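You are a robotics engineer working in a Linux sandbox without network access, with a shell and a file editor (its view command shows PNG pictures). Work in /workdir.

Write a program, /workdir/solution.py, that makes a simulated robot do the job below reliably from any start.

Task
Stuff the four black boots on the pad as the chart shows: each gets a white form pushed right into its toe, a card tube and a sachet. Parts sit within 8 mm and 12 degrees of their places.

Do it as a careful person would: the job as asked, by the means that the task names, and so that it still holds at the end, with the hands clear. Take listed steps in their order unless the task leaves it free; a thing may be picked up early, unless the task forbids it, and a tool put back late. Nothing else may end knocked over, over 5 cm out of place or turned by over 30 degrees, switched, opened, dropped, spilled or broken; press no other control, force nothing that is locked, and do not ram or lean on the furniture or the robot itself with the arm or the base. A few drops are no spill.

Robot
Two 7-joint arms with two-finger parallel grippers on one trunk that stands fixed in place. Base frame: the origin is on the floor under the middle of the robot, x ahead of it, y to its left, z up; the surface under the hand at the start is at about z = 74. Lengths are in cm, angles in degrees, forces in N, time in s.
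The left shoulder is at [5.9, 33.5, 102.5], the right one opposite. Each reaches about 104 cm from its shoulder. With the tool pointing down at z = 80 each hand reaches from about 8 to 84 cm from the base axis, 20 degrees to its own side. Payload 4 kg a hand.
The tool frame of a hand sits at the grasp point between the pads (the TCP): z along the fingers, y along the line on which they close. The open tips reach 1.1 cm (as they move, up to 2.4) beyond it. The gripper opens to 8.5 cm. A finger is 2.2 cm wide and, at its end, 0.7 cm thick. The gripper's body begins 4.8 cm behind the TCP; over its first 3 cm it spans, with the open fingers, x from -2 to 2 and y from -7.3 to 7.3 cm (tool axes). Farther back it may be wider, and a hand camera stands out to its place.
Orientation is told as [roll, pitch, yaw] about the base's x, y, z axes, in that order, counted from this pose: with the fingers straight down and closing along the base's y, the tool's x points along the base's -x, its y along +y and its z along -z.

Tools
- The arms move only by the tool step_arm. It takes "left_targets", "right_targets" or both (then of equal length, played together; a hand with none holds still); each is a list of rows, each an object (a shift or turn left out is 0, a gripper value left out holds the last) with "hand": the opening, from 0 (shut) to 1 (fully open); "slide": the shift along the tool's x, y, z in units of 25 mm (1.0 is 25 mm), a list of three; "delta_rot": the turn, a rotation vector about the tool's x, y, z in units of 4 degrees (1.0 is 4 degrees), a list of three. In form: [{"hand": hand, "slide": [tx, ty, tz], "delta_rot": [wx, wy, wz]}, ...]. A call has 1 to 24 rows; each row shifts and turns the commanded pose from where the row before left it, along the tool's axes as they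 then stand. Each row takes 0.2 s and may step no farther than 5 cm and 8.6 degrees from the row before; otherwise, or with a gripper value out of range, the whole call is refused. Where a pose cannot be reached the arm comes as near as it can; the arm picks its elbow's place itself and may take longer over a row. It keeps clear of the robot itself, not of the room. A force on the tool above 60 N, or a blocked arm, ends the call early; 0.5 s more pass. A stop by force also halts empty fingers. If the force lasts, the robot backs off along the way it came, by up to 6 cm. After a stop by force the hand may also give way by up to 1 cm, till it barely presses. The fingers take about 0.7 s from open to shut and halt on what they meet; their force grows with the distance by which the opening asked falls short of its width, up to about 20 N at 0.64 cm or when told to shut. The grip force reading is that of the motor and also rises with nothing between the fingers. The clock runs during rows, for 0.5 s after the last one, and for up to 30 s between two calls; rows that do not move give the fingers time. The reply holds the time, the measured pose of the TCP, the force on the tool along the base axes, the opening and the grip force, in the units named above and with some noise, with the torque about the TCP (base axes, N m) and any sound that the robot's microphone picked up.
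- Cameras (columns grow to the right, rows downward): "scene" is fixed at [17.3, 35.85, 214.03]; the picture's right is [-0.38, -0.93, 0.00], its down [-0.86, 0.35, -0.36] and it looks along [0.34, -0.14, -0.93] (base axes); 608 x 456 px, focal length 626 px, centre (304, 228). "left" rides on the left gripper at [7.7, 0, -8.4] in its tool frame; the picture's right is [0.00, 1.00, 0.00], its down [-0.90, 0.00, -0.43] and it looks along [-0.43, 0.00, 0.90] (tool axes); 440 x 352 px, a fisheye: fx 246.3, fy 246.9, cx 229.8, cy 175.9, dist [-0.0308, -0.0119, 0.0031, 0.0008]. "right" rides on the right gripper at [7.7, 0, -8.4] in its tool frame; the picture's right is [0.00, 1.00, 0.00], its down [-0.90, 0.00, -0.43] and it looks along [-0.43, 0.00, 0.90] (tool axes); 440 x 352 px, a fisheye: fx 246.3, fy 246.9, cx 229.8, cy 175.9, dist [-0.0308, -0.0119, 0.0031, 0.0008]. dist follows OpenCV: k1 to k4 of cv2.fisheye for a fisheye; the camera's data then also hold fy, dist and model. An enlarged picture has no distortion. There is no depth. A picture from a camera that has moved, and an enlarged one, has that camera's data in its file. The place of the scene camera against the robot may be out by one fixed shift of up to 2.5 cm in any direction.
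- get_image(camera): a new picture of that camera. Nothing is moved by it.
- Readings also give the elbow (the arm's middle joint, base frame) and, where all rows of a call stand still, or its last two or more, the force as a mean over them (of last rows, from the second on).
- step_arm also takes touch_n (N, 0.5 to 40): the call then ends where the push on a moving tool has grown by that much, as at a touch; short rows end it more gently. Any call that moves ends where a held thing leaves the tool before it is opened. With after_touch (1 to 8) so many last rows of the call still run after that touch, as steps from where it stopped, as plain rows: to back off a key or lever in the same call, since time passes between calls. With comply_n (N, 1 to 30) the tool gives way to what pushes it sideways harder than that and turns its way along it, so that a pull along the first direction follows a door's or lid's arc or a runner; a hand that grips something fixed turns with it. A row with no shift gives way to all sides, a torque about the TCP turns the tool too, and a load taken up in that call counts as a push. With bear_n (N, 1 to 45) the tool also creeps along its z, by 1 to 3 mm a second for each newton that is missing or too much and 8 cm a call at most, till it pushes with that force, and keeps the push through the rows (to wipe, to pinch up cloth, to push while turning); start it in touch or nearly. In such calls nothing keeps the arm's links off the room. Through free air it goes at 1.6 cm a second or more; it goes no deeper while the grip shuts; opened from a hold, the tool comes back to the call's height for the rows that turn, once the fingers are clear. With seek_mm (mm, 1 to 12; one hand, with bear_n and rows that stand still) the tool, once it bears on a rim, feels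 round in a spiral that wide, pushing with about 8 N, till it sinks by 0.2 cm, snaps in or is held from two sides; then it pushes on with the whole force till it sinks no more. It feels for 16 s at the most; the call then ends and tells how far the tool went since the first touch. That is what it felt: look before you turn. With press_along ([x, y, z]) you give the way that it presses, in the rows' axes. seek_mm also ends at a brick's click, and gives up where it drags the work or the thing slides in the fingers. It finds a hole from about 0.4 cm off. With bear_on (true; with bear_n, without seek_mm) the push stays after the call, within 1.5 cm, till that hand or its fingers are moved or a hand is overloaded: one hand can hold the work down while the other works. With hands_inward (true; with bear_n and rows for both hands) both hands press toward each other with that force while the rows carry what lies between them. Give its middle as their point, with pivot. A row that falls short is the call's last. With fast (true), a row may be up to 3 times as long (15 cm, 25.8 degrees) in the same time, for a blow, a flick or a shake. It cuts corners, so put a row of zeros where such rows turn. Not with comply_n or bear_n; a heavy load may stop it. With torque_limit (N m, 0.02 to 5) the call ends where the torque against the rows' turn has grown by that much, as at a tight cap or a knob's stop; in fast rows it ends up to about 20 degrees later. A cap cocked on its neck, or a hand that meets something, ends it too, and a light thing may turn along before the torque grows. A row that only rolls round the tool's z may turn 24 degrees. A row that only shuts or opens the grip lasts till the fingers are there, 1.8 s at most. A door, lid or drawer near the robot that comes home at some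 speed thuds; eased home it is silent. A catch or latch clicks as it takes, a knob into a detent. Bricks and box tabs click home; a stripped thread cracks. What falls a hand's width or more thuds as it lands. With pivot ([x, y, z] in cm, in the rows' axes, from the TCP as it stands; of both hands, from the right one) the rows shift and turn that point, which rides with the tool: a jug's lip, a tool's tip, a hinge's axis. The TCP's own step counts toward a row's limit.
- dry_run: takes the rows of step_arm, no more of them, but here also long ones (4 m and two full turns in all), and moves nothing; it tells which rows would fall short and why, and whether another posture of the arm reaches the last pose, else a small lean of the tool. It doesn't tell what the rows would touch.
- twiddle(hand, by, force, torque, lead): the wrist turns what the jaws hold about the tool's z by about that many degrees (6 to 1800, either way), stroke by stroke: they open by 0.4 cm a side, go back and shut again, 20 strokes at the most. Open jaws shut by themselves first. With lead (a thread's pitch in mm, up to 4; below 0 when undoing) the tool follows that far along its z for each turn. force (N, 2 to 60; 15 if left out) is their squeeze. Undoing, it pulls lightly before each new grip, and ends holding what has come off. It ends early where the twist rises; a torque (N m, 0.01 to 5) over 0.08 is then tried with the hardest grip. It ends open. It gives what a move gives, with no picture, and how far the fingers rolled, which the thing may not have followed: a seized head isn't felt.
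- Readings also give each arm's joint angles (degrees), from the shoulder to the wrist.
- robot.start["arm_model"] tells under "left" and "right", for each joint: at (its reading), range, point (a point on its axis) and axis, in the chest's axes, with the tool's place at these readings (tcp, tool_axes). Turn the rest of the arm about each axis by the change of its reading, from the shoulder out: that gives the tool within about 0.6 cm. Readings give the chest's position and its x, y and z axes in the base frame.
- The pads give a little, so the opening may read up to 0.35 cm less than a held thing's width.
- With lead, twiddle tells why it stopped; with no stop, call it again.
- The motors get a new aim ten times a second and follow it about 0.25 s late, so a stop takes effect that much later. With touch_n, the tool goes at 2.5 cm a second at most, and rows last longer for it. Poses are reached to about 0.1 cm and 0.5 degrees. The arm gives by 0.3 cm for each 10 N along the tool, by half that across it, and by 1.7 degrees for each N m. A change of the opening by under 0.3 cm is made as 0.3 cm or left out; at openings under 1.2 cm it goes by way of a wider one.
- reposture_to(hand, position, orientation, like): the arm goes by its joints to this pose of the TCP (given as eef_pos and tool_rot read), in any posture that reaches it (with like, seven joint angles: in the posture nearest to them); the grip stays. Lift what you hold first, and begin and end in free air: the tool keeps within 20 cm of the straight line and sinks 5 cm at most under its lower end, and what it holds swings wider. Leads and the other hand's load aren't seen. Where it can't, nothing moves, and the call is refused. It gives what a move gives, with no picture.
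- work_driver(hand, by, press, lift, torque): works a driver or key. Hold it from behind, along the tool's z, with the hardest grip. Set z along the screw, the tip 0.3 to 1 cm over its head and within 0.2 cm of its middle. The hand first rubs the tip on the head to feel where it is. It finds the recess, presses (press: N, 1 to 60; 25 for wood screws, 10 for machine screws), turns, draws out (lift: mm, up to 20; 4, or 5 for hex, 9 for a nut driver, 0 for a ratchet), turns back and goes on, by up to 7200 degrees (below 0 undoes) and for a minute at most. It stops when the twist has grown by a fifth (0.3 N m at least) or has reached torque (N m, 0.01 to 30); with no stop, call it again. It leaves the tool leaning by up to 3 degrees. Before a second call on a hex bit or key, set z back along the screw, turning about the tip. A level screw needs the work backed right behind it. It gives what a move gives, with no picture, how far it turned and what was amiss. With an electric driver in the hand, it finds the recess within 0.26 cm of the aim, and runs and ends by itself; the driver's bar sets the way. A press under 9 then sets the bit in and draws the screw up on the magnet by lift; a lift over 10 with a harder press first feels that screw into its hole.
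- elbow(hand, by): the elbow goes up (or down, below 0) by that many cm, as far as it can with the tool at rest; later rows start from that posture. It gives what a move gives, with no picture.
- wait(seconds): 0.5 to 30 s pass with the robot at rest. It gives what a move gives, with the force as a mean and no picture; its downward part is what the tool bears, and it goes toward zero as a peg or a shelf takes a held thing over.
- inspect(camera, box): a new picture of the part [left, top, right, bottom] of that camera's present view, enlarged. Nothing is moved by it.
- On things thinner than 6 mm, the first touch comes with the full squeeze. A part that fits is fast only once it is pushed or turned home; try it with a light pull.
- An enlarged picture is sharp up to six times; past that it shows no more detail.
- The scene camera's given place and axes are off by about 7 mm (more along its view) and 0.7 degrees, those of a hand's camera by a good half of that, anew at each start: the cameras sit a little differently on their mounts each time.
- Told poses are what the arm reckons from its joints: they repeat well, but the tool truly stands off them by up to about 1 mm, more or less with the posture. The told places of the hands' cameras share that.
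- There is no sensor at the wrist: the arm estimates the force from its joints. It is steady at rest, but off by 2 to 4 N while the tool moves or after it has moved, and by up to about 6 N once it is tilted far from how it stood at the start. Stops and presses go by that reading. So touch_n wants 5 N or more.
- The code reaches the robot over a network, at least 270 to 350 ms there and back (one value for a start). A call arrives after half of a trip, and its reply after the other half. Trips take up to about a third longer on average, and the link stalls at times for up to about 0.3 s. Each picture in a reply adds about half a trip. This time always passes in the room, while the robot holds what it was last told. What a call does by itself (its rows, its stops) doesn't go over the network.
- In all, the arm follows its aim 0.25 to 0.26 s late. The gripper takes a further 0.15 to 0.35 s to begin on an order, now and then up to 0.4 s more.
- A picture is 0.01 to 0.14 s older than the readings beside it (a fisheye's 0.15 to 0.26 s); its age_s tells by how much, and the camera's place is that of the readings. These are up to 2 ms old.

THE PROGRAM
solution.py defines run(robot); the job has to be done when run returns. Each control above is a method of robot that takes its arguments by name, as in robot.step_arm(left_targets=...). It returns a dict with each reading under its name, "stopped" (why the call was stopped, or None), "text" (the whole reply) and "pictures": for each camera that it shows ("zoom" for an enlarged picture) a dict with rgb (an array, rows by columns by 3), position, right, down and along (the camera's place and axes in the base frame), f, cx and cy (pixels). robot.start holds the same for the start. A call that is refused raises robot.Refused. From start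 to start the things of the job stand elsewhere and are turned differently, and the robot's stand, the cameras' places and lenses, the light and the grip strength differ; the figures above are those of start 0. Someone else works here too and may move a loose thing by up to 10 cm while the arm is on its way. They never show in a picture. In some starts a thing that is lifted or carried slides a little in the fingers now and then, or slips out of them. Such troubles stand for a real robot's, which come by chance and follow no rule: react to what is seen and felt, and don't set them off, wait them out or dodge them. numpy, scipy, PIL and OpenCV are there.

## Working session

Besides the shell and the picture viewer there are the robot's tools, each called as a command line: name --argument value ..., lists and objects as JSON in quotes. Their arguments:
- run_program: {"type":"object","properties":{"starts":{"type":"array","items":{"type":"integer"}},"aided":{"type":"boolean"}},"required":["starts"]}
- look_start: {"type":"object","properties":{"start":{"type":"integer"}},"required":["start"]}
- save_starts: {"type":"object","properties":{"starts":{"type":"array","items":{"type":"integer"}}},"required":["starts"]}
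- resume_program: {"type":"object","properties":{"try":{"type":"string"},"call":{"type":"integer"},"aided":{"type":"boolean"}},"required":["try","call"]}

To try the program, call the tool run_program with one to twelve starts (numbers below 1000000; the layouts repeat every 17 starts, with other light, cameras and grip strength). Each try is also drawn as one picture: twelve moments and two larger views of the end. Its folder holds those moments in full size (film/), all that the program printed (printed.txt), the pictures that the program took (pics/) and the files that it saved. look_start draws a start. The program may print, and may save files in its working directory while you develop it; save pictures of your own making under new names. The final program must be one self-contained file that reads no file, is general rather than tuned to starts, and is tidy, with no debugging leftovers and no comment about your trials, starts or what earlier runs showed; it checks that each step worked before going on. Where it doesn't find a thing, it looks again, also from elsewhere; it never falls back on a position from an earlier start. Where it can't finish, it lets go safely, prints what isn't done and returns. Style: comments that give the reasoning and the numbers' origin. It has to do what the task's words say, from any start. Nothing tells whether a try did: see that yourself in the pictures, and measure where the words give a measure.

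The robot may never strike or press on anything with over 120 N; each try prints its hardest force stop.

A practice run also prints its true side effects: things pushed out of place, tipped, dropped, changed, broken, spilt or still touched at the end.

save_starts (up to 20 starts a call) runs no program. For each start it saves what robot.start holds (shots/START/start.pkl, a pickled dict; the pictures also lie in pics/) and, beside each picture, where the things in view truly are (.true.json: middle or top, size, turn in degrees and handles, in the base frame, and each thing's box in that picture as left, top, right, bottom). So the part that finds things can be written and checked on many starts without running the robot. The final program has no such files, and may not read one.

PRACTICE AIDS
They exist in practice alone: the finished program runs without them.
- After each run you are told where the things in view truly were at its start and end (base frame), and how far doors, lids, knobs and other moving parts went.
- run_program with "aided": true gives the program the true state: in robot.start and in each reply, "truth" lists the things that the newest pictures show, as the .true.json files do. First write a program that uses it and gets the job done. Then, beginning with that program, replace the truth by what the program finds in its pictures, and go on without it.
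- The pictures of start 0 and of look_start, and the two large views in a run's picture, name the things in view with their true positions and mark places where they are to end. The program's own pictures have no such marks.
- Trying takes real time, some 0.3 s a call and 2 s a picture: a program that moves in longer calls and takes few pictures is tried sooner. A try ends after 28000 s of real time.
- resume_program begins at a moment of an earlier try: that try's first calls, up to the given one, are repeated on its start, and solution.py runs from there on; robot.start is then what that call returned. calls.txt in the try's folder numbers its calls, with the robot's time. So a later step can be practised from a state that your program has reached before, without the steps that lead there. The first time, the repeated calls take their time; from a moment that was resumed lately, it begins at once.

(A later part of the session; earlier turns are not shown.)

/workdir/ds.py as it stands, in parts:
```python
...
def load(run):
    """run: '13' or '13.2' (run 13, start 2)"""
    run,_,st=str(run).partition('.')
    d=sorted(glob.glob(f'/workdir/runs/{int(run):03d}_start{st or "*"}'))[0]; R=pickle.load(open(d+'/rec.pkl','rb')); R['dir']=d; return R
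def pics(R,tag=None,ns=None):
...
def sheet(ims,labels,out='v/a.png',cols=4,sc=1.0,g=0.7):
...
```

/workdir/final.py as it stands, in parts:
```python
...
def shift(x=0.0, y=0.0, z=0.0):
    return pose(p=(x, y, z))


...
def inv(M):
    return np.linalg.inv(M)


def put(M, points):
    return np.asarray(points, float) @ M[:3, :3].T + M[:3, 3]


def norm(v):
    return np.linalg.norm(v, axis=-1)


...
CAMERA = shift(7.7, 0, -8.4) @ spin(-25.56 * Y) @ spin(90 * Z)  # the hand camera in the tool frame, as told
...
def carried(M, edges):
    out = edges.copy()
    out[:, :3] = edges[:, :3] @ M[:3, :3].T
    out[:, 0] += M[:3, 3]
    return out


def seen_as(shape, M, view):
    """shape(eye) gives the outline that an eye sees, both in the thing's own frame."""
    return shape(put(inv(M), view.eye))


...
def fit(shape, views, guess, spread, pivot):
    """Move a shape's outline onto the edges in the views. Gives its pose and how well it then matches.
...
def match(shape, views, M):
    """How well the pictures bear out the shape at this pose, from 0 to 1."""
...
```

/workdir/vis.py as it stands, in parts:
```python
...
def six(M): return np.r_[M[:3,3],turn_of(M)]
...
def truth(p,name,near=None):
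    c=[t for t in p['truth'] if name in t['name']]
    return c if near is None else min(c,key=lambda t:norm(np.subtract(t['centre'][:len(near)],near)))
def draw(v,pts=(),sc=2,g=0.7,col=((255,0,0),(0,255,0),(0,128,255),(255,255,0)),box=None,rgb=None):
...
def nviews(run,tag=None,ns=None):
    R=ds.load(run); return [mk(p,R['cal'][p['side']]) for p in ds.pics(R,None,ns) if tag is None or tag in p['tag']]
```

run_program --starts '[20,21,22,23,24,25,26,27,28,29,30,31]' --aided true

```text
start 20: the program ran to its end; ended at 737 s after 364 calls; force stops 0; side effects: none; picture: runs/017_start20/film.png
truly, at the start (base frame, cm): marked boot pad middle [49.9, 15.7, 74.2], turned -88.0 degrees; left black boot middle [49.3, 33.8, 84.2], turned 2.0 degrees; right black boot middle [49.6, 22.7, 84.2], turned 2.0 degrees; left black boot middle [50.0, 8.6, 84.2], turned 2.0 degrees; right black boot middle [50.3, -2.5, 84.2], turned 2.0 degrees; white shoe form middle [42.0, 47.6, 78.9], turned 7.0 degrees; card tube middle [54.2, -16.6, 82.0], turned -111.0 degrees; silica gel sachet middle [39.4, -17.9, 77.1], turned -102.0 degrees; white shoe form middle [42.4, 62.3, 78.9], turned -1.0 degrees; card tube middle [63.4, -31.1, 82.0], turned -89.0 degrees; silica gel sachet middle [38.0, -25.0, 77.1], turned -102.0 degrees; white shoe form middle [65.0, 47.4, 78.9], turned -2.0 degrees; card tube middle [71.7, -10.7, 82.0], turned 166.0 degrees; silica gel sachet middle [44.3, -18.9, 77.1], turned -102.0 degrees; white shoe form middle [68.8, 60.9, 78.9], turned 4.0 degrees; card tube middle [73.7, -20.0, 82.0], turned 107.0 degrees
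truly, at the end (base frame, cm): marked boot pad middle [49.9, 15.7, 74.2], turned -88.0 degrees; left black boot middle [49.3, 33.8, 84.2], turned 2.0 degrees; right black boot middle [49.7, 22.7, 84.2], turned 2.0 degrees; left black boot middle [50.1, 8.7, 84.2], turned 1.0 degrees; right black boot middle [50.5, -2.3, 84.2], turned 0.0 degrees; card tube middle [41.2, 33.6, 85.7], turned -104.0 degrees; silica gel sachet middle [41.6, 33.6, 80.3], turned 1.0 degrees; white shoe form middle [53.4, 33.8, 81.4], turned 0.0 degrees; card tube middle [42.3, 8.6, 85.7], turned -88.0 degrees; white shoe form middle [53.6, 22.8, 81.4], turned 2.0 degrees; card tube middle [41.9, 22.7, 85.7], turned -163.0 degrees; card tube middle [42.5, -2.6, 85.7], turned 107.0 degrees; left sole middle [52.4, -60.9, 76.7], turned 0.0 degrees; link plate middle [40.2, 76.6, 77.2], turned 0.0 degrees; right sole middle [52.4, -49.1, 76.7], turned 0.0 degrees; sole rest middle [52.2, -55.0, 75.1], turned -90.0 degrees
[363] [['form', 'tube', 'sachet'], ['form', 'tube', 'sachet'], ['form', 'tube', 'sachet'], ['form', 'tube', 'sachet']]
cpu 59 calls 364 t 736.0

start 21: the program ran to its end; ended at 754 s after 367 calls; force stops 0; side effects: none; picture: runs/017_start21/film.png
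truly, at the start (base frame, cm): marked boot pad middle [48.4, 22.3, 74.2], turned -89.0 degrees; left black boot middle [48.1, 40.4, 84.2], turned 1.0 degrees; right black boot middle [48.3, 29.3, 84.2], turned 1.0 degrees; left black boot middle [48.4, 15.2, 84.2], turned 1.0 degrees; right black boot middle [48.6, 4.1, 84.2], turned 1.0 degrees; white shoe form middle [34.6, 53.0, 78.9], turned 3.0 degrees; card tube middle [51.8, -14.0, 82.0], turned -74.0 degrees; silica gel sachet middle [29.6, -11.7, 77.1], turned -78.0 degrees; white shoe form middle [36.8, 63.8, 78.9], turned -9.0 degrees; card tube middle [54.9, -26.0, 82.0], turned 41.0 degrees; silica gel sachet middle [31.0, -18.8, 77.1], turned -78.0 degrees; white shoe form middle [55.4, 53.1, 78.9], turned -2.0 degrees; card tube middle [60.2, -8.5, 82.0], turned 77.0 degrees; silica gel sachet middle [34.4, -10.7, 77.1], turned -78.0 degrees; white shoe form middle [67.6, 63.1, 78.9], turned -1.0 degrees; card tube middle [73.5, -14.4, 82.0], turned -43.0 degrees
truly, at the end (base frame, cm): marked boot pad middle [48.5, 22.3, 74.2], turned -89.0 degrees; left black boot middle [48.1, 40.4, 84.2], turned 1.0 degrees; right black boot middle [48.3, 29.3, 84.2], turned 1.0 degrees; left black boot middle [48.5, 15.2, 84.2], turned 1.0 degrees; right black boot middle [48.6, 4.1, 84.2], turned 1.0 degrees; white shoe form middle [52.4, 4.2, 81.4], turned 1.0 degrees; card tube middle [40.3, 40.4, 85.7], turned -74.0 degrees; silica gel sachet middle [40.6, 40.5, 80.3], turned 1.0 degrees; white shoe form middle [52.0, 40.5, 81.4], turned 1.0 degrees; card tube middle [40.5, 15.2, 85.7], turned 73.0 degrees; silica gel sachet middle [40.8, 15.2, 80.3], turned 2.0 degrees; white shoe form middle [52.1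, 29.2, 81.4], turned 1.0 degrees; card tube middle [40.3, 29.1, 85.7], turned 77.0 degrees; silica gel sachet middle [40.7, 29.1, 80.3], turned 1.0 degrees; white shoe form middle [52.3, 15.3, 81.4], turned 1.0 degrees; card tube middle [40.8, 3.8, 85.7], turned -44.0 degrees
[366] [['form', 'tube', 'sachet'], ['form', 'tube', 'sachet'], ['form', 'tube', 'sachet'], ['form', 'tube', 'sachet']]
cpu 58 calls 367 t 753.0

start 22: the program ran to its end; ended at 736 s after 366 calls; force stops 0; side effects: none; picture: runs/017_start22/film.png
truly, at the start (base frame, cm): marked boot pad middle [57.2, 11.8, 74.2], turned -92.0 degrees; left black boot middle [57.8, 30.0, 84.2], turned -2.0 degrees; right black boot middle [57.4, 18.8, 84.2], turned -2.0 degrees; left black boot middle [56.9, 4.8, 84.2], turned -2.0 degrees; right black boot middle [56.5, -6.3, 84.2], turned -2.0 degrees; white shoe form middle [46.9, 43.0, 78.9], turned 3.0 degrees; card tube middle [80.6, -16.3, 82.0], turned -4.0 degrees; silica gel sachet middle [50.1, -19.1, 77.1], turned -90.0 degrees; white shoe form middle [46.2, 57.1, 78.9], turned 3.0 degrees; card tube middle [61.9, -38.5, 82.0], turned 13.0 degrees; silica gel sachet middle [50.2, -26.3, 77.1], turned -90.0 degrees; white shoe form middle [66.2, 44.3, 78.9], turned 0.0 degrees; card tube middle [82.4, -28.1, 82.0], turned -163.0 degrees; silica gel sachet middle [55.1, -19.0, 77.1], turned -90.0 degrees; white shoe form middle [67.5, 55.0, 78.9], turned -3.0 degrees; card tube middle [64.0, -23.1, 82.0], turned -104.0 degrees
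truly, at the end (base frame, cm): marked boot pad middle [57.2, 11.8, 74.2], turned -92.0 degrees; left black boot middle [57.8, 30.0, 84.2], turned -2.0 degrees; right black boot middle [57.4, 18.9, 84.2], turned -2.0 degrees; left black boot middle [56.9, 4.9, 84.2], turned -2.0 degrees; right black boot middle [56.5, -6.1, 84.2], turned -4.0 degrees; white shoe form middle [60.4, -6.5, 81.4], turned -3.0 degrees; card tube middle [49.8, 18.9, 85.7], turned -7.0 degrees; silica gel sachet middle [49.2, 30.4, 80.3], turned 171.0 degrees; white shoe form middle [61.7, 29.9, 81.4], turned -3.0 degrees; card tube middle [49.2, 5.2, 85.7], turned 13.0 degrees; silica gel sachet middle [49.5, 5.2, 80.3], turned 0.0 degrees; white shoe form middle [61.2, 18.7, 81.4], turned -1.0 degrees; card tube middle [48.6, -5.6, 85.7], turned -166.0 degrees; white shoe form middle [60.7, 4.8, 81.4], turned -2.0 degrees; card tube middle [48.9, 30.4, 85.7], turned -91.0 degrees; silica gel sachet middle [48.8, -5.6, 80.3], turned -2.0 degrees
[365] [['form', 'tube', 'sachet'], ['form', 'tube', 'sachet'], ['form', 'tube', 'sachet'], ['form', 'tube', 'sachet']]
cpu 57 calls 366 t 735.7

start 23: the program ran to its end; ended at 585 s after 278 calls; force stops 0; side effects: none; picture: runs/017_start23/film.png
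truly, at the start (base frame, cm): marked boot pad middle [53.6, 16.8, 74.2], turned -89.0 degrees; left black boot middle [53.1, 34.9, 84.2], turned 1.0 degrees; right black boot middle [53.4, 23.8, 84.2], turned 1.0 degrees; left black boot middle [53.7, 9.7, 84.2], turned 1.0 degrees; right black boot middle [54.0, -1.4, 84.2], turned 1.0 degrees; white shoe form middle [40.1, 48.2, 78.9], turned 3.0 degrees; card tube middle [55.3, -17.4, 82.0], turned 152.0 degrees; silica gel sachet middle [37.0, -14.5, 77.1], turned -99.0 degrees; white shoe form middle [41.2, 59.7, 78.9], turned -2.0 degrees; card tube middle [47.7, -31.9, 82.0], turned -139.0 degrees; silica gel sachet middle [35.8, -21.6, 77.1], turned -99.0 degrees; white shoe form middle [62.3, 48.9, 78.9], turned 3.0 degrees; card tube middle [67.2, -13.8, 82.0], turned 19.0 degrees; silica gel sachet middle [41.9, -15.3, 77.1], turned -99.0 degrees; white shoe form middle [66.8, 59.1, 78.9], turned 10.0 degrees; card tube middle [66.0, -29.5, 82.0], turned -71.0 degrees
truly, at the end (base frame, cm): marked boot pad middle [53.6, 16.7, 74.2], turned -89.0 degrees; left black boot middle [53.1, 34.9, 84.2], turned 2.0 degrees; right black boot middle [53.4, 23.8, 84.2], turned 1.0 degrees; left black boot middle [53.7, 9.7, 84.2], turned 1.0 degrees; right black boot middle [54.0, -1.4, 84.2], turned 1.0 degrees; white shoe form middle [56.9, 35.1, 81.4], turned 1.0 degrees; card tube middle [45.0, 34.8, 85.7], turned 153.0 degrees; silica gel sachet middle [36.9, -14.5, 77.1], turned -100.0 degrees; white shoe form middle [57.1, 23.8, 81.4], turned 2.0 degrees; card tube middle [45.8, 9.6, 85.7], turned -92.0 degrees; silica gel sachet middle [35.7, -21.6, 77.1], turned -100.0 degrees; white shoe form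 middle [57.5, 9.7, 81.4], turned 3.0 degrees; card tube middle [45.6, 23.4, 85.7], turned 36.0 degrees; silica gel sachet middle [41.9, -15.3, 77.1], turned -100.0 degrees; white shoe form middle [57.8, -1.4, 81.4], turned 3.0 degrees; card tube middle [66.0, -29.5, 82.0], turned -71.0 degrees
[269] sachet: the tube is not where it was
Traceback (most recent call last):
  File "/workdir/rec.py", line 56, in drive
    try: fn(job,r) if fn else job.run()
                              ~~~~~~~^^
  File "/workdir/final.py", line 1170, in run
    if step(boot):
       ~~~~^^^^^^
  File "/workdir/final.py", line 1121, in sachet_step
    top, plans = put(boot.tube.pose, TUBE_LONG * Z), []
                     ^^^^^^^^^^^^^^
AttributeError: 'NoneType' object has no attribute 'pose'

cpu 52 calls 278 t 583.3

start 24: the program ran to its end; ended at 739 s after 366 calls; force stops 0; side effects: none; picture: runs/017_start24/film.png
truly, at the start (base frame, cm): marked boot pad middle [59.5, 17.1, 74.2], turned -90.0 degrees; left black boot middle [59.3, 35.3, 84.2], turned 0.0 degrees; right black boot middle [59.4, 24.2, 84.2], turned 0.0 degrees; left black boot middle [59.5, 10.1, 84.2], turned 0.0 degrees; right black boot middle [59.6, -1.0, 84.2], turned 0.0 degrees; white shoe form middle [51.3, 48.3, 78.9], turned 1.0 degrees; card tube middle [72.6, -15.3, 82.0], turned -163.0 degrees; silica gel sachet middle [48.0, -18.3, 77.1], turned -76.0 degrees; white shoe form middle [52.1, 58.5, 78.9], turned -7.0 degrees; card tube middle [63.0, -28.2, 82.0], turned -94.0 degrees; silica gel sachet middle [49.8, -25.2, 77.1], turned -76.0 degrees; white shoe form middle [71.7, 47.2, 78.9], turned 0.0 degrees; card tube middle [83.2, -11.9, 82.0], turned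 82.0 degrees; silica gel sachet middle [52.8, -17.0, 77.1], turned -76.0 degrees; white shoe form middle [72.8, 61.0, 78.9], turned 6.0 degrees; card tube middle [82.4, -20.7, 82.0], turned -158.0 degrees
truly, at the end (base frame, cm): marked boot pad middle [59.6, 17.1, 74.2], turned -90.0 degrees; left black boot middle [59.3, 35.3, 84.2], turned 0.0 degrees; right black boot middle [59.4, 24.2, 84.2], turned 0.0 degrees; left black boot middle [59.5, 10.1, 84.2], turned 0.0 degrees; right black boot middle [59.6, -1.0, 84.2], turned 0.0 degrees; white shoe form middle [63.2, 35.4, 81.4], turned 0.0 degrees; card tube middle [50.4, 35.3, 85.7], turned -148.0 degrees; silica gel sachet middle [50.7, 35.7, 80.3], turned -3.0 degrees; white shoe form middle [63.4, 24.3, 81.4], turned 1.0 degrees; card tube middle [51.4, 23.8, 85.7], turned -49.0 degrees; card tube middle [52.5, -1.2, 85.7], turned 82.0 degrees; card tube middle [51.8, 10.2, 85.7], turned 172.0 degrees; link plate middle [50.2, 76.6, 77.2], turned 0.0 degrees; link pin middle [49.5, 81.7, 77.4], turned -90.0 degrees; left sole middle [62.5, -60.9, 76.7], turned 0.0 degrees
[365] [['form', 'tube', 'sachet'], ['form', 'tube', 'sachet'], ['form', 'tube', 'sachet'], ['form', 'tube', 'sachet']]
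cpu 56 calls 366 t 738.3

start 25: the program ran to its end; ended at 978 s after 482 calls; force stops 0; side effects: none; picture: runs/017_start25/film.png
truly, at the start (base frame, cm): marked boot pad middle [57.2, 21.5, 74.2], turned -90.0 degrees; left black boot middle [57.1, 39.7, 84.2], turned 0.0 degrees; right black boot middle [57.1, 28.5, 84.2], turned 0.0 degrees; left black boot middle [57.1, 14.5, 84.2], turned 0.0 degrees; right black boot middle [57.1, 3.3, 84.2], turned 0.0 degrees; white shoe form middle [45.7, 51.8, 78.9], turned -1.0 degrees; card tube middle [60.9, -11.5, 82.0], turned -163.0 degrees; silica gel sachet middle [42.1, -15.9, 77.1], turned -85.0 degrees; white shoe form middle [45.5, 63.5, 78.9], turned -16.0 degrees; card tube middle [60.2, -24.5, 82.0], turned -81.0 degrees; silica gel sachet middle [42.7, -23.1, 77.1], turned -85.0 degrees; white shoe form middle [67.6, 53.9, 78.9], turned 2.0 degrees; card tube middle [85.5, -3.2, 82.0], turned -133.0 degrees; silica gel sachet middle [47.1, -15.5, 77.1], turned -85.0 degrees; white shoe form middle [64.0, 64.3, 78.9], turned -4.0 degrees; card tube middle [78.4, -19.4, 82.0], turned -69.0 degrees
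truly, at the end (base frame, cm): marked boot pad middle [57.2, 21.5, 74.2], turned -90.0 degrees; left black boot middle [57.1, 39.7, 84.2], turned 0.0 degrees; right black boot middle [57.1, 28.5, 84.2], turned 0.0 degrees; left black boot middle [57.1, 14.5, 84.2], turned 0.0 degrees; right black boot middle [57.2, 3.3, 84.2], turned 0.0 degrees; white shoe form middle [61.0, 28.5, 81.4], turned 2.0 degrees; card tube middle [49.3, 39.8, 85.7], turned -164.0 degrees; silica gel sachet middle [42.0, -15.9, 77.1], turned -85.0 degrees; white shoe form middle [60.9, 39.7, 81.4], turned 0.0 degrees; card tube middle [49.2, 28.3, 85.7], turned -66.0 degrees; white shoe form middle [61.0, 14.5, 81.4], turned -1.0 degrees; card tube middle [50.4, 3.1, 85.7], turned -165.0 degrees; silica gel sachet middle [49.6, 39.7, 80.3], turned -1.0 degrees; white shoe form middle [61.2, 3.4, 81.4], turned 2.0 degrees; card tube middle [49.6, 14.5, 85.7], turned -70.0 degrees; left sole middle [57.4, -55.9, 76.7], turned 0.0 degrees
[262] tube: the boot is not where it was
[282] tube: the boot is not where it was
[302] tube: the boot is not where it was
[322] tube: the boot is not where it was
[342] tube: the boot is not where it was
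[362] tube: the boot is not where it was
[382] tube: the boot is not where it was
[481] [['form', 'tube', 'sachet'], ['form', 'tube', 'sachet'], ['form', 'tube', 'sachet'], ['form']]
cpu 68 calls 482 t 977.6

start 26: the program ran to its end; ended at 583 s after 276 calls; force stops 0; side effects: none; picture: runs/017_start26/film.png
truly, at the start (base frame, cm): marked boot pad middle [53.9, 21.8, 74.2], turned -87.0 degrees; left black boot middle [52.9, 39.9, 84.2], turned 3.0 degrees; right black boot middle [53.5, 28.8, 84.2], turned 3.0 degrees; left black boot middle [54.1, 14.8, 84.2], turned 3.0 degrees; right black boot middle [54.6, 3.6, 84.2], turned 3.0 degrees; white shoe form middle [46.7, 53.0, 78.9], turned -1.0 degrees; card tube middle [66.6, -11.9, 82.0], turned -79.0 degrees; silica gel sachet middle [42.0, -13.1, 77.1], turned -60.0 degrees; white shoe form middle [46.1, 67.1, 78.9], turned 2.0 degrees; card tube middle [63.4, -23.3, 82.0], turned 99.0 degrees; silica gel sachet middle [45.5, -19.3, 77.1], turned -60.0 degrees; white shoe form middle [68.4, 53.7, 78.9], turned 1.0 degrees; card tube middle [77.6, -4.5, 82.0], turned 178.0 degrees; silica gel sachet middle [46.3, -10.6, 77.1], turned -60.0 degrees; white shoe form middle [66.4, 68.1, 78.9], turned 24.0 degrees; card tube middle [81.2, -13.4, 82.0], turned -50.0 degrees
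truly, at the end (base frame, cm): marked boot pad middle [53.9, 21.7, 74.2], turned -87.0 degrees; left black boot middle [52.9, 39.8, 84.2], turned 3.0 degrees; right black boot middle [53.5, 28.7, 84.2], turned 3.0 degrees; left black boot middle [54.1, 14.7, 84.2], turned 3.0 degrees; right black boot middle [54.6, 3.6, 84.2], turned 2.0 degrees; card tube middle [45.1, 39.4, 85.7], turned -76.0 degrees; silica gel sachet middle [41.8, -13.1, 77.1], turned -61.0 degrees; card tube middle [46.8, 3.2, 85.7], turned 103.0 degrees; silica gel sachet middle [45.3, -19.4, 77.1], turned -61.0 degrees; white shoe form middle [58.4, 3.8, 81.4], turned 3.0 degrees; card tube middle [77.6, -4.5, 82.0], turned 178.0 degrees; silica gel sachet middle [46.2, -10.7, 77.1], turned -61.0 degrees; white shoe form middle [58.1, 14.9, 81.4], turned 1.0 degrees; card tube middle [81.2, -13.4, 82.0], turned -50.0 degrees; silica gel sachet middle [46.8, 3.8, 80.3], turned 2.0 degrees; sachet holder middle [45.7, -15.1, 75.1], turned -61.0 degrees
[267] sachet: the tube is not where it was
Traceback (most recent call last):
  File "/workdir/rec.py", line 56, in drive
    try: fn(job,r) if fn else job.run()
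                              ~~~~~~~^^
  File "/workdir/final.py", line 1170, in run
    if step(boot):
       ~~~~^^^^^^
  File "/workdir/final.py", line 1121, in sachet_step
    top, plans = put(boot.tube.pose, TUBE_LONG * Z), []
                     ^^^^^^^^^^^^^^
AttributeError: 'NoneType' object has no attribute 'pose'

cpu 50 calls 276 t 581.6

start 27: the program ran to its end; ended at 749 s after 365 calls; force stops 0; side effects: none; picture: runs/017_start27/film.png
truly, at the start (base frame, cm): marked boot pad middle [47.2, 26.5, 74.2], turned -90.0 degrees; left black boot middle [47.1, 44.7, 84.2], turned 0.0 degrees; right black boot middle [47.1, 33.5, 84.2], turned 0.0 degrees; left black boot middle [47.1, 19.5, 84.2], turned 0.0 degrees; right black boot middle [47.1, 8.3, 84.2], turned 0.0 degrees; white shoe form middle [36.6, 58.4, 78.9], turned 1.0 degrees; card tube middle [48.9, -6.9, 82.0], turned 105.0 degrees; silica gel sachet middle [35.0, -9.9, 77.1], turned -100.0 degrees; white shoe form middle [37.5, 69.4, 78.9], turned 4.0 degrees; card tube middle [46.7, -27.0, 82.0], turned 95.0 degrees; silica gel sachet middle [33.8, -17.0, 77.1], turned -100.0 degrees; white shoe form middle [57.8, 58.8, 78.9], turned -3.0 degrees; card tube middle [66.5, -4.1, 82.0], turned 151.0 degrees; silica gel sachet middle [39.9, -10.8, 77.1], turned -100.0 degrees; white shoe form middle [57.0, 70.0, 78.9], turned -18.0 degrees; card tube middle [56.9, -16.2, 82.0], turned 41.0 degrees
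truly, at the end (base frame, cm): marked boot pad middle [47.2, 26.5, 74.2], turned -90.0 degrees; left black boot middle [47.1, 44.7, 84.2], turned 0.0 degrees; right black boot middle [47.1, 33.5, 84.2], turned 0.0 degrees; left black boot middle [47.1, 19.5, 84.2], turned 0.0 degrees; right black boot middle [47.1, 8.3, 84.2], turned 0.0 degrees; white shoe form middle [51.0, 44.7, 81.4], turned -1.0 degrees; card tube middle [39.2, 44.8, 85.7], turned 105.0 degrees; silica gel sachet middle [39.5, 44.9, 80.3], turned -1.0 degrees; white shoe form middle [51.0, 33.3, 81.4], turned 1.0 degrees; card tube middle [39.1, 8.3, 85.7], turned 95.0 degrees; white shoe form middle [50.9, 19.6, 81.4], turned -1.0 degrees; card tube middle [39.1, 33.6, 85.7], turned 151.0 degrees; white shoe form middle [51.0, 8.2, 81.4], turned 1.0 degrees; card tube middle [39.1, 19.6, 85.7], turned 56.0 degrees; left sole middle [47.4, -50.9, 76.7], turned 0.0 degrees; sole rest middle [47.2, -45.0, 75.1], turned -90.0 degrees
[364] [['form', 'tube', 'sachet'], ['form', 'tube', 'sachet'], ['form', 'tube', 'sachet'], ['form', 'tube', 'sachet']]
cpu 59 calls 365 t 748.2

start 28: the program ran to its end; ended at 741 s after 369 calls; force stops 0; side effects: none; picture: runs/017_start28/film.png
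truly, at the start (base frame, cm): marked boot pad middle [55.0, 16.5, 74.2], turned -90.0 degrees; left black boot middle [54.9, 34.7, 84.2], turned 0.0 degrees; right black boot middle [54.9, 23.6, 84.2], turned 0.0 degrees; left black boot middle [54.9, 9.5, 84.2], turned 0.0 degrees; right black boot middle [54.9, -1.6, 84.2], turned 0.0 degrees; white shoe form middle [42.1, 48.4, 78.9], turned -3.0 degrees; card tube middle [54.2, -19.6, 82.0], turned -83.0 degrees; silica gel sachet middle [40.5, -16.7, 77.1], turned -101.0 degrees; white shoe form middle [41.5, 59.6, 78.9], turned -7.0 degrees; card tube middle [63.0, -21.1, 82.0], turned -173.0 degrees; silica gel sachet middle [39.1, -23.8, 77.1], turned -101.0 degrees; white shoe form middle [62.5, 47.0, 78.9], turned -4.0 degrees; card tube middle [62.8, -12.4, 82.0], turned -137.0 degrees; silica gel sachet middle [45.4, -17.7, 77.1], turned -101.0 degrees; white shoe form middle [62.7, 58.4, 78.9], turned -5.0 degrees; card tube middle [62.2, -36.2, 82.0], turned -24.0 degrees
truly, at the end (base frame, cm): marked boot pad middle [55.0, 16.6, 74.2], turned -90.0 degrees; left black boot middle [55.0, 34.8, 84.2], turned 0.0 degrees; right black boot middle [54.9, 23.6, 84.2], turned 0.0 degrees; left black boot middle [54.9, 9.5, 84.2], turned 0.0 degrees; right black boot middle [54.9, -1.6, 84.2], turned 0.0 degrees; white shoe form middle [58.9, 23.5, 81.4], turned 1.0 degrees; card tube middle [47.3, 34.9, 85.7], turned -70.0 degrees; silica gel sachet middle [47.6, 34.7, 80.3], turned 0.0 degrees; white shoe form middle [59.0, 34.7, 81.4], turned -1.0 degrees; card tube middle [47.2, 9.8, 85.7], turned -128.0 degrees; white shoe form middle [58.7, 9.6, 81.4], turned -1.0 degrees; card tube middle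 [47.1, 23.5, 85.7], turned -92.0 degrees; silica gel sachet middle [47.2, 23.0, 80.3], turned 2.0 degrees; white shoe form middle [58.7, -1.7, 81.4], turned 1.0 degrees; card tube middle [47.1, -1.9, 85.7], turned -23.0 degrees; left sole middle [52.4, -60.9, 76.7], turned 0.0 degrees
[368] [['form', 'tube', 'sachet'], ['form', 'tube', 'sachet'], ['form', 'tube', 'sachet'], ['form', 'tube', 'sachet']]
cpu 58 calls 369 t 740.8

start 29: the program ran to its end; ended at 739 s after 366 calls; force stops 0; side effects: none; picture: runs/017_start29/film.png
truly, at the start (base frame, cm): marked boot pad middle [46.1, 12.3, 74.2], turned -90.0 degrees; left black boot middle [46.0, 30.5, 84.2], turned 0.0 degrees; right black boot middle [46.0, 19.3, 84.2], turned 0.0 degrees; left black boot middle [46.0, 5.3, 84.2], turned 0.0 degrees; right black boot middle [46.1, -5.9, 84.2], turned 0.0 degrees; white shoe form middle [37.4, 42.6, 78.9], turned 1.0 degrees; card tube middle [58.8, -21.5, 82.0], turned -115.0 degrees; silica gel sachet middle [35.0, -19.7, 77.1], turned -99.0 degrees; white shoe form middle [35.8, 54.9, 78.9], turned -16.0 degrees; card tube middle [48.9, -27.8, 82.0], turned -29.0 degrees; silica gel sachet middle [33.8, -26.8, 77.1], turned -99.0 degrees; white shoe form middle [55.4, 43.0, 78.9], turned 3.0 degrees; card tube middle [74.2, -15.1, 82.0], turned 80.0 degrees; silica gel sachet middle [39.9, -20.5, 77.1], turned -99.0 degrees; white shoe form middle [60.1, 55.6, 78.9], turned -8.0 degrees; card tube middle [55.2, -37.5, 82.0], turned -30.0 degrees
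truly, at the end (base frame, cm): marked boot pad middle [46.1, 12.3, 74.2], turned -90.0 degrees; left black boot middle [46.0, 30.5, 84.2], turned 0.0 degrees; right black boot middle [46.0, 19.3, 84.2], turned 0.0 degrees; left black boot middle [46.1, 5.3, 84.2], turned 0.0 degrees; right black boot middle [46.1, -5.7, 84.2], turned -1.0 degrees; white shoe form middle [49.9, -5.8, 81.4], turned -1.0 degrees; card tube middle [38.1, 30.5, 85.7], turned -87.0 degrees; silica gel sachet middle [38.4, 30.7, 80.3], turned 0.0 degrees; white shoe form middle [49.8, 30.4, 81.4], turned 1.0 degrees; card tube middle [38.0, 19.3, 85.7], turned -14.0 degrees; white shoe form middle [49.8, 19.1, 81.4], turned 1.0 degrees; card tube middle [38.2, -5.7, 85.7], turned 64.0 degrees; white shoe form middle [49.8, 5.5, 81.4], turned 0.0 degrees; card tube middle [38.4, 5.1, 85.7], turned -31.0 degrees; link plate middle [35.2, 71.6, 77.2], turned 0.0 degrees; right sole middle [47.4, -54.1, 76.7], turned 0.0 degrees
[365] [['form', 'tube', 'sachet'], ['form', 'tube', 'sachet'], ['form', 'tube', 'sachet'], ['form', 'tube', 'sachet']]
cpu 57 calls 366 t 738.2

start 30: the program ran to its end; ended at 961 s after 481 calls; force stops 0; side effects: none; picture: runs/017_start30/film.png
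truly, at the start (base frame, cm): marked boot pad middle [62.7, 20.4, 74.2], turned -96.0 degrees; left black boot middle [64.3, 38.5, 84.2], turned -6.0 degrees; right black boot middle [63.3, 27.4, 84.2], turned -6.0 degrees; left black boot middle [61.9, 13.4, 84.2], turned -6.0 degrees; right black boot middle [60.9, 2.3, 84.2], turned -6.0 degrees; white shoe form middle [50.9, 52.6, 78.9], turned 2.0 degrees; card tube middle [64.7, -13.0, 82.0], turned 173.0 degrees; silica gel sachet middle [48.4, -13.1, 77.1], turned -85.0 degrees; white shoe form middle [50.4, 61.8, 78.9], turned -2.0 degrees; card tube middle [61.6, -32.4, 82.0], turned -7.0 degrees; silica gel sachet middle [49.0, -20.3, 77.1], turned -85.0 degrees; white shoe form middle [71.7, 53.3, 78.9], turned -8.0 degrees; card tube middle [83.6, -12.7, 82.0], turned -150.0 degrees; silica gel sachet middle [53.4, -12.7, 77.1], turned -85.0 degrees; white shoe form middle [68.9, 68.4, 78.9], turned 33.0 degrees; card tube middle [78.8, -26.7, 82.0], turned 1.0 degrees
truly, at the end (base frame, cm): marked boot pad middle [62.7, 20.4, 74.2], turned -96.0 degrees; left black boot middle [64.1, 38.9, 84.2], turned -10.0 degrees; right black boot middle [63.3, 27.4, 84.2], turned -6.0 degrees; left black boot middle [61.9, 13.4, 84.2], turned -6.0 degrees; right black boot middle [60.9, 2.3, 84.2], turned -6.0 degrees; white shoe form middle [67.9, 38.1, 81.4], turned -10.0 degrees; card tube middle [56.5, 40.3, 85.7], turned 163.0 degrees; silica gel sachet middle [48.3, -13.0, 77.1], turned -86.0 degrees; white shoe form middle [67.2, 27.0, 81.4], turned -4.0 degrees; card tube middle [54.4, 14.1, 85.7], turned -13.0 degrees; white shoe form middle [64.8, 2.0, 81.4], turned -5.0 degrees; card tube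 middle [70.7, -16.3, 76.7], turned 131.0 degrees; silica gel sachet middle [56.8, 40.1, 80.3], turned -10.0 degrees; white shoe form middle [65.9, 13.0, 81.4], turned -6.0 degrees; card tube middle [53.2, 2.9, 85.7], turned -1.0 degrees; link plate middle [50.2, 81.6, 77.2], turned 0.0 degrees
[220] tube: the boot is not where it was
[240] tube: the boot is not where it was
[260] tube: the boot is not where it was
[280] tube: the boot is not where it was
[300] tube: the boot is not where it was
[320] tube: the boot is not where it was
[339] tube: the tube slipped out
[357] tube: the boot is not where it was
[480] [['form', 'tube', 'sachet'], ['form'], ['form', 'tube', 'sachet'], ['form', 'tube', 'sachet']]
cpu 65 calls 481 t 960.3

start 31: the program ran to its end; ended at 919 s after 451 calls; force stops 0; side effects: none; picture: runs/017_start31/film.png
truly, at the start (base frame, cm): marked boot pad middle [48.7, 27.0, 74.2], turned -90.0 degrees; left black boot middle [48.6, 45.2, 84.2], turned 0.0 degrees; right black boot middle [48.6, 34.0, 84.2], turned 0.0 degrees; left black boot middle [48.7, 20.0, 84.2], turned 0.0 degrees; right black boot middle [48.7, 8.8, 84.2], turned 0.0 degrees; white shoe form middle [35.7, 57.8, 78.9], turned 0.0 degrees; card tube middle [51.5, -6.6, 82.0], turned -69.0 degrees; silica gel sachet middle [34.6, -4.1, 77.1], turned -95.0 degrees; white shoe form middle [35.9, 72.5, 78.9], turned 1.0 degrees; card tube middle [48.0, -21.9, 82.0], turned -1.0 degrees; silica gel sachet middle [34.0, -11.3, 77.1], turned -95.0 degrees; white shoe form middle [56.3, 58.3, 78.9], turned -4.0 degrees; card tube middle [78.4, 1.9, 82.0], turned 159.0 degrees; silica gel sachet middle [39.6, -4.5, 77.1], turned -95.0 degrees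; white shoe form middle [62.2, 70.6, 78.9], turned 9.0 degrees; card tube middle [65.3, -4.3, 82.0], turned -170.0 degrees
truly, at the end (base frame, cm): marked boot pad middle [48.8, 27.0, 74.2], turned -90.0 degrees; left black boot middle [48.6, 45.2, 84.2], turned 0.0 degrees; right black boot middle [48.7, 34.0, 84.2], turned 0.0 degrees; left black boot middle [48.7, 20.0, 84.2], turned 0.0 degrees; right black boot middle [48.6, 8.7, 84.2], turned 2.0 degrees; white shoe form middle [52.4, 45.3, 81.4], turned 0.0 degrees; card tube middle [40.8, 45.1, 85.7], turned -71.0 degrees; silica gel sachet middle [41.1, 45.0, 80.3], turned 0.0 degrees; card tube middle [40.8, 20.0, 85.7], turned -1.0 degrees; white shoe form middle [52.5, 34.0, 81.4], turned 1.0 degrees; card tube middle [40.7, 8.6, 85.7], turned 176.0 degrees; card tube middle [40.5, 33.8, 85.7], turned -169.0 degrees; left sole middle [47.4, -50.9, 76.7], turned 0.0 degrees; sole rest middle [47.2, -45.0, 75.1], turned -90.0 degrees; right sole middle [47.4, -39.1, 76.7], turned 0.0 degrees; link plate middle [35.2, 86.6, 77.2], turned 0.0 degrees
[107] form: the form slipped out
[118] form: the form is not where it was
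[289] tube: the boot is not where it was
[309] tube: the boot is not where it was
[328] tube: the tube slipped out
[450] [['form', 'tube', 'sachet'], ['form', 'tube', 'sachet'], ['form', 'tube', 'sachet'], ['form', 'tube', 'sachet']]
cpu 64 calls 451 t 918.8
```

```bash
cd /workdir; for s in 20 21 22 24 25 27 28 29 30 31; do echo "== $s"; grep JUDGE runs/017_start$s/log.txt | cut -d' ' -f4- ; done; grep -B4 "tube is not where" runs/017_start2[36]/log.txt | cut -c12-170; grep -h -B1 "boot is not where" runs/017_start*/log.txt | grep -v PRINT | grep -v '^--' | cut -c1-150 | head -5
```

```text
== 20
0.0 0 | form [ 0.2 -0.1  0. ] t3 | tube [-0.1  0.1 -0.1] t1 | sachet [ 0.3  0.1 -0.1] t2
0.1 0 | form [ 0. -0.  0.] t3 | tube [ 0.2  0.3 -0.1] t1 | sachet [ 0.5 -0.  -0.1] t2
0.1 -1 | form - | tube [ 0.2  0.  -0.1] t2 | sachet -
0.3 -2 | form - | tube [ 0.  -0.3 -0.1] t1 | sachet -
== 21
0.0 0 | form [0. 0. 0.] t3 | tube [ 0.2  0.1 -0.1] t2 | sachet [ 0.5  0.2 -0.1] t2
0.0 0 | form [-0.1 -0.2  0. ] t3 | tube [-0.  -0.1 -0.1] t1 | sachet [ 0.4 -0.1 -0.1] t2
0.1 0 | form [-0.1  0.   0. ] t3 | tube [ 0.   0.1 -0.1] t2 | sachet [ 0.3  0.1 -0.1] t2
0.0 0 | form [-0.1  0.   0. ] t3 | tube [ 0.2 -0.2 -0.1] t2 | sachet -
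== 22
0.0 0 | form [0. 0. 0.] t3 | tube [-0.9  0.1 -0.1] t1 | sachet [-0.6  0.1 -0.1] t1
0.1 0 | form [-0.1 -0.1  0. ] t3 | tube [ 0.4 -0.3 -0.1] t2 | sachet [ 0.7 -0.3 -0.1] t2
0.1 0 | form [-0.1  0.   0. ] t3 | tube [ 0.3  0.  -0.1] t2 | sachet [ 0.6  0.  -0.1] t2
0.2 -2 | form [ 0.  -0.1  0. ] t3 | tube [ 0.1 -0.1 -0.1] t1 | sachet -
== 24
0.0 0 | form [0.  0.1 0. ] t3 | tube [-0.9  0.  -0.1] t1 | sachet [-0.6  0.4 -0.1] t8
0.0 0 | form [0.1 0.1 0. ] t3 | tube [ 0.  -0.4 -0.1] t1 | sachet -
0.0 0 | form [-0.   0.2  0. ] t3 | tube [ 0.3  0.1 -0.1] t2 | sachet [ 0.3  0.  -0.1] t2
0.0 0 | form [-0.  -0.1  0. ] t3 | tube [ 0.9 -0.2 -0.1] t2 | sachet -
== 25
0.0 0 | form [-0.1  0.   0. ] t3 | tube [ 0.2  0.1 -0.1] t2 | sachet [ 0.5  0.  -0.1] t2
0.0 0 | form [-0.  0.  0.] t3 | tube [ 0.1 -0.2 -0.1] t1 | sachet -
0.0 0 | form [-0.  0.  0.] t3 | tube [ 0.5  0.  -0.1] t2 | sachet [ 0.6 -0.1 -0.1] t2
0.1 0 | form [0.1 0.1 0. ] t3 | tube [ 1.2 -0.2 -0.1] t2 | sachet -
== 27
0.0 0 | form [-0.  0.  0.] t3 | tube [ 0.1  0.1 -0.1] t2 | sachet [ 0.4  0.2 -0.1] t2
0.0 0 | form [-0.  -0.2  0. ] t3 | tube [ 0.   0.1 -0.1] t1 | sachet -
0.0 0 | form [-0.1  0.1  0. ] t3 | tube [ 0.   0.1 -0.1] t2 | sachet [ 0.4  0.1 -0.1] t2
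0.0 0 | form [-0.  -0.1  0. ] t3 | tube [ 0.   0.  -0.1] t1 | sachet -
== 28
0.1 0 | form [ 0.1 -0.1  0. ] t3 | tube [ 0.3  0.1 -0.1] t2 | sachet [ 0.6 -0.1 -0.1] t2
0.0 0 | form [ 0.1 -0.1  0. ] t3 | tube [ 0.2 -0.1 -0.1] t2 | sachet [ 0.3 -0.6 -0.1] t11
0.0 0 | form [-0.1  0.1  0. ] t3 | tube [ 0.3  0.3 -0.1] t2 | sachet [ 0.6  0.3 -0.1] t2
0.0 0 | form [-0.1 -0.1  0. ] t3 | tube [ 0.2 -0.3 -0.1] t2 | sachet -
== 29
0.0 0 | form [-0.1 -0.1  0. ] t3 | tube [ 0.1  0.  -0.1] t2 | sachet [ 0.4  0.2 -0.1] t5
0.0 0 | form [-0.1 -0.2  0. ] t3 | tube [ 0.   0.  -0.1] t1 | sachet [ 0.3  0.1 -0.1] t2
0.1 0 | form [-0.2  0.2  0. ] t2 | tube [ 0.3 -0.2 -0.1] t2 | sachet -
0.2 -1 | form [-0.1 -0.   0. ] t3 | tube [ 0.1 -0.1 -0.1] t1 | sachet -
== 30
0.4 -4 | form [-0.  -0.1  0. ] t3 | tube [ 0.3  0.1 -0.1] t2 | sachet [ 0.6 -0.1 -0.1] t2
0.0 0 | form [0. 0. 0.] t3 | tube - | sachet -
0.0 0 | form [0.1 0.  0. ] t3 | tube [ 0.5 -0.1 -0.1] t2 | sachet [ 0.5 -0.7 -0.1] t9
0.0 0 | form [0.  0.1 0. ] t3 | tube [ 0.3 -0.2 -0.1] t2 | sachet -
== 31
0.0 0 | form [-0.1  0.1  0. ] t3 | tube [ 0.2 -0.1 -0.1] t2 | sachet [ 0.5 -0.2 -0.1] t2
0.1 0 | form [-0.1  0.   0. ] t3 | tube [-0.2 -0.2 -0.1] t1 | sachet -
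0.0 0 | form [-0.  -0.1  0. ] t3 | tube [ 0.1  0.  -0.1] t2 | sachet [ 0.3 -0.4 -0.1] t8
0.1 2 | form - | tube [ 0.1  0.2 -0.1] t1 | sachet -
art23/log.txt-[260] refit rack 0.72 [ 38.72 -18.38  76.  ] 80.4 
art23/log.txt-[263] refit rack 0.68 [ 38.76 -18.44  76.  ] 80.4 
art23/log.txt-[266] took sachet right gap 0.75 tilt 0
art23/log.txt-[269] tube_in 0.48 None None
art23/log.txt:[269] PRINT sachet: the tube is not where it was

art26/log.txt-[258] sachet_step.peer said: ['5.41 times; it has an f, cx and cy of its own']
art26/log.txt-[261] refit rack 0.64 [ 45.75 -15.1   76.  ] 119.1 
art26/log.txt-[264] took sachet right gap 0.77 tilt 0
art26/log.txt-[267] tube_in 0.49 None None
art26/log.txt:[267] PRINT sachet: the tube is not where it was
[259] took tube right gap 5.37 tilt 40
[279] took tube right gap 5.37 tilt 40
[299] took tube right gap 5.37 tilt 40
[319] took tube right gap 5.37 tilt 40
[339] took tube right gap 5.37 tilt 40
```

```bash
cd /workdir; show(){ awk -v a=$2 -v b=$3 '{n=substr($1,2)+0} n>=a&&n<=b' runs/$1/log.txt | grep -v "peer said" | cut -c1-${4:-170}; echo; }; show 017_start31 104 124; show 017_start31 324 340; show 017_start30 335 348;  grep -h "^\[[0-9]*\] hold" runs/017_start2[245]/log.txt | grep -v "gap 0\.[67]" | awk '!s[$0]++' | cut -c1-190 | head -14
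```

```text
[105] took form left gap 0.69 tilt 60
[107] form_step.bring_form stopped: stopped in row 6 (left hand): the held thing left the tool; the commanded pose is now the 
[107] PRINT form: the form slipped out
[112] rummage [ 30.33  72.3  102.83] form[30.4 74.4 78. ]0.37[0. 0. 1.]
[115] boot 0.86 [41.79 33.9  91.  ] 0.3 err [ 0.04 -0.07] yaw 0.0 tilt 0
[115] tongue None 7
[118] refit form 0.21 [30.43 74.42 78.  ] 179.5 err [-1.77  0.92] yaw -7.0 tilt 3
[118] PRINT form: the form is not where it was
[123] rummage [43.1  69.6  85.91] form[56.3 58.2 78. ]0.67[0. 0. 1.] form[61.6 70.5 78. ]0.47[0. 0. 1.] form[31.9 73.5 78. ]0.41[0. 0. 1.]

[326] took tube left gap 5.4 tilt 40
[328] tube_step.bring_tube stopped: stopped in row 11 (left hand): the held thing left the tool; the commanded pose is now the
[328] tube_step.bring_tube said: ['heard: thud']
[328] PRINT tube: the tube slipped out
[333] rummage [ 71.08   4.14 109.43] tube[74.3  3.6 82. ]0.87[0. 0. 1.]
[336] boot 0.90 [41.75  8.43 91.  ] 2.2 err [-0.   -0.01] yaw 2.0 tilt 0
[336] tube_in 0.37 None None
[339] refit tube 0.87 [74.33  3.6  82.  ] 0.0 err [ 0.03 -0.1 ] yaw 173.0 tilt 0

[337] took tube left gap 5.4 tilt 40
[339] tube_step.bring_tube stopped: stopped in row 11 (left hand): the held thing left the tool; the commanded pose is now the
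[339] tube_step.bring_tube said: ['heard: thud']
[339] PRINT tube: the tube slipped out
[344] rummage [ 79.55  -4.79 109.34]
[347] boot 0.84 [56.49 27.88 91.  ] -5.5 err [ 0.01 -0.17] yaw -6.0 tilt 0
[347] tube_in 0.38 None None

[202] hold 0.75 [-3.29  0.    7.35] gap 5.47 err [ 0.39 -0.07] yaw -91.0 tilt 0 boot (np.float64(0.9645659356772361), array([-0.02,  0.17]))
[224] hold 0.54 [-2.5   0.    7.71] gap 5.47 err [-0.32  0.02] yaw -7.0 tilt 0 boot (np.float64(0.9490535639643979), array([-0.13,  0.06]))
[244] hold 0.54 [0.   0.   8.15] gap 5.31 err [-0.22  0.06] yaw 13.0 tilt 0 boot (np.float64(0.9358209529073965), array([-0.13,  0.07]))
[264] hold 0.59 [-2.5   0.    7.71] gap 5.36 err [-0.27 -0.  ] yaw -166.0 tilt 0 boot (np.float64(0.9453705307567905), array([-0.13, -0.09]))
[200] hold 0.80 [-3.24 -0.    7.39] gap 5.51 err [0.54 0.04] yaw -148.0 tilt 0 boot (np.float64(0.9631823013312124), array([-0.01,  0.11]))
[220] hold 0.64 [-3.65  0.    7.17] gap 5.45 err [0.1  0.08] yaw -49.0 tilt 1 boot (np.float64(0.9008582562903326), array([-0.1 ,  0.01]))
[242] hold 0.52 [-2.5   0.    7.71] gap 5.45 err [-0.13 -0.01] yaw 172.0 tilt 0 boot (np.float64(0.963292578771563), array([-0.14, -0.11]))
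[262] hold 0.48 [-3.94  0.    6.92] gap 5.45 err [-0.56  0.02] yaw 82.0 tilt 1 boot (np.float64(0.8946928107615126), array([-0.03, -0.04]))
[200] hold 0.76 [-1.27  0.    8.04] gap 5.37 err [0.04 0.01] yaw -164.0 tilt 0 boot (np.float64(0.9623882985072775), array([-0.02,  0.1 ]))
[220] hold 0.77 [-3.65  0.    7.17] gap 5.43 err [ 0.03 -0.02] yaw -66.0 tilt 0 boot (np.float64(0.976278390115984), array([-0.09, -0.05]))
[242] hold 0.71 [-2.5   0.    7.71] gap 5.43 err [-0.24  0.17] yaw -69.0 tilt 0 boot (np.float64(0.9304908709032663), array([-0.28,  0.11]))
[402] hold 0.77 [-4.03 -0.    6.9 ] gap 5.37 err [-0.72  0.19] yaw -164.0 tilt 1 boot (np.float64(0.9758889689244339), array([-0.09, -0.03]))
```

```bash
cd /workdir; cat > moved.py <<'E'
"""things that changed place between pictures while no hand was near them"""
from vis import *
import sys,glob
for d in sorted(glob.glob(f'runs/{int(sys.argv[1]):03d}_start*')):
    R=pickle.load(open(d+'/rec.pkl','rb')); start=[t for t in R['start']['truth']]; seen=set()
    for e in R['log']:
        for t in e['truth'] or []:
            same=[s for s in start if s['name']==t['name']]
            if not same or not any(k in t['name'] for k in ('form','tube','boot','pad')): 
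                if not same: start.append(t); continue
            dd=min(norm(np.subtract(s['centre'],t['centre'])) for s in same)
            inboot=any(norm(np.subtract(b['centre'],t['centre'])[:2])<11 and abs(b['centre'][1]-t['centre'][1])<3 for b in start if 'black boot' in b['name'] and 'boot' not in t['name'])
            key=(t['name'],*np.round(np.array(t['centre'])/2))
            if dd>1.0 and not inboot and t['centre'][2]<83 and key not in seen and ('sachet' not in t['name'] or t['centre'][2]<76 or dd>9): seen.add(key); print(d[-8:],e['n'],e['tag'],t['name'],t['centre'],t['yaw'],t['tilt'],round(dd,1))
E
python moved.py 17 | cut -c1-140 | head -30
```

```text
_start30 344 recover.rummage card tube [70.7, -16.3, 76.7] 131.0 90 8.7
_start31 112 recover.rummage white shoe form [32.2, 73.5, 78.9] -7.0 3 3.8
_start31 333 recover.rummage card tube [74.3, 3.7, 82.0] 173.0 0 4.5
```

```bash
cd /workdir; cat > t19.py <<'E'
from vis import *
ims=[];lab=[]
for run,n in (('17.22',202),('17.24',200),('17.24',262),('17.25',402),('17.25',262),('17.30',220),('17.31',289),('17.22',224)):
    v=nviews(run,None,[n])[0]; tool=v.told@inv(CAMERA); t=truth(v.p,'tube',put(tool,(0,0,5))); c=np.array(t['centre'])
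    E=shift(*c-8*Z); M,s=fit(tube_outline,[v],E,(0.3,0,0,0,3,0),tool@shift(z=1.2)); M2,s2=fit(tube_outline,[v],E,(0.3,0,0.3,0,3,0),tool@shift(z=1.2))
    print(run,n,t['tilt'],round(match(tube_outline,[v],E),2),round(s,2),six(inv(E)@M),round(s2,2),six(inv(E)@M2))
    ims.append(draw(v,[carried(A,seen_as(tube_outline,A,v))[:,0] for A in (E,M)],1.7,0.8,box=(120,70,340,300))); lab.append(f'{run} {n}')
ds.sheet(ims,lab,cols=4,g=1)
E
python t19.py
```

```text
17.22 202 0 0.68 0.73 [-0.21  0.01 -0.02  0.03  0.64 -0.  ] 0.75 [-0.46  0.02 -0.05  0.07  1.55 -0.  ]
17.24 200 0 0.45 0.73 [ 1.09 -0.    0.07 -0.01 -3.82 -0.01] 0.74 [ 0.51 -0.   -0.1  -0.   -1.74 -0.01]
17.24 262 1 0.36 0.5 [-0.95 -0.01 -0.04 -0.02  3.23  0.  ] 0.61 [ 1.63  0.01  0.5   0.05 -6.23 -0.01]
17.25 402 1 0.26 0.26 [-0.23 -0.   -0.16  0.   -0.16  0.  ] 0.4 [-0.2  -0.    0.25 -0.    0.14 -0.  ]
17.25 262 0 0.2 0.59 [ 0.59  0.   -0.1   0.02 -2.79 -0.  ] 0.66 [ 0.16  0.    0.05  0.01 -1.24 -0.  ]
17.30 220 0 0.48 0.63 [ 0.42 -0.04 -0.03 -0.16 -1.72 -0.  ] 0.61 [-0.02  0.    0.09 -0.02 -0.16 -0.  ]
17.31 289 1 0.39 0.57 [ 0.29  0.01 -0.04  0.05 -1.31 -0.  ] 0.64 [  2.68   0.1    0.47   0.38 -10.37  -0.02]
17.22 224 0 0.2 0.53 [ 0.18 -0.01 -0.05 -0.05 -1.39 -0.  ] 0.61 [ 0.18 -0.01  0.16 -0.04 -1.17 -0.  ]
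```

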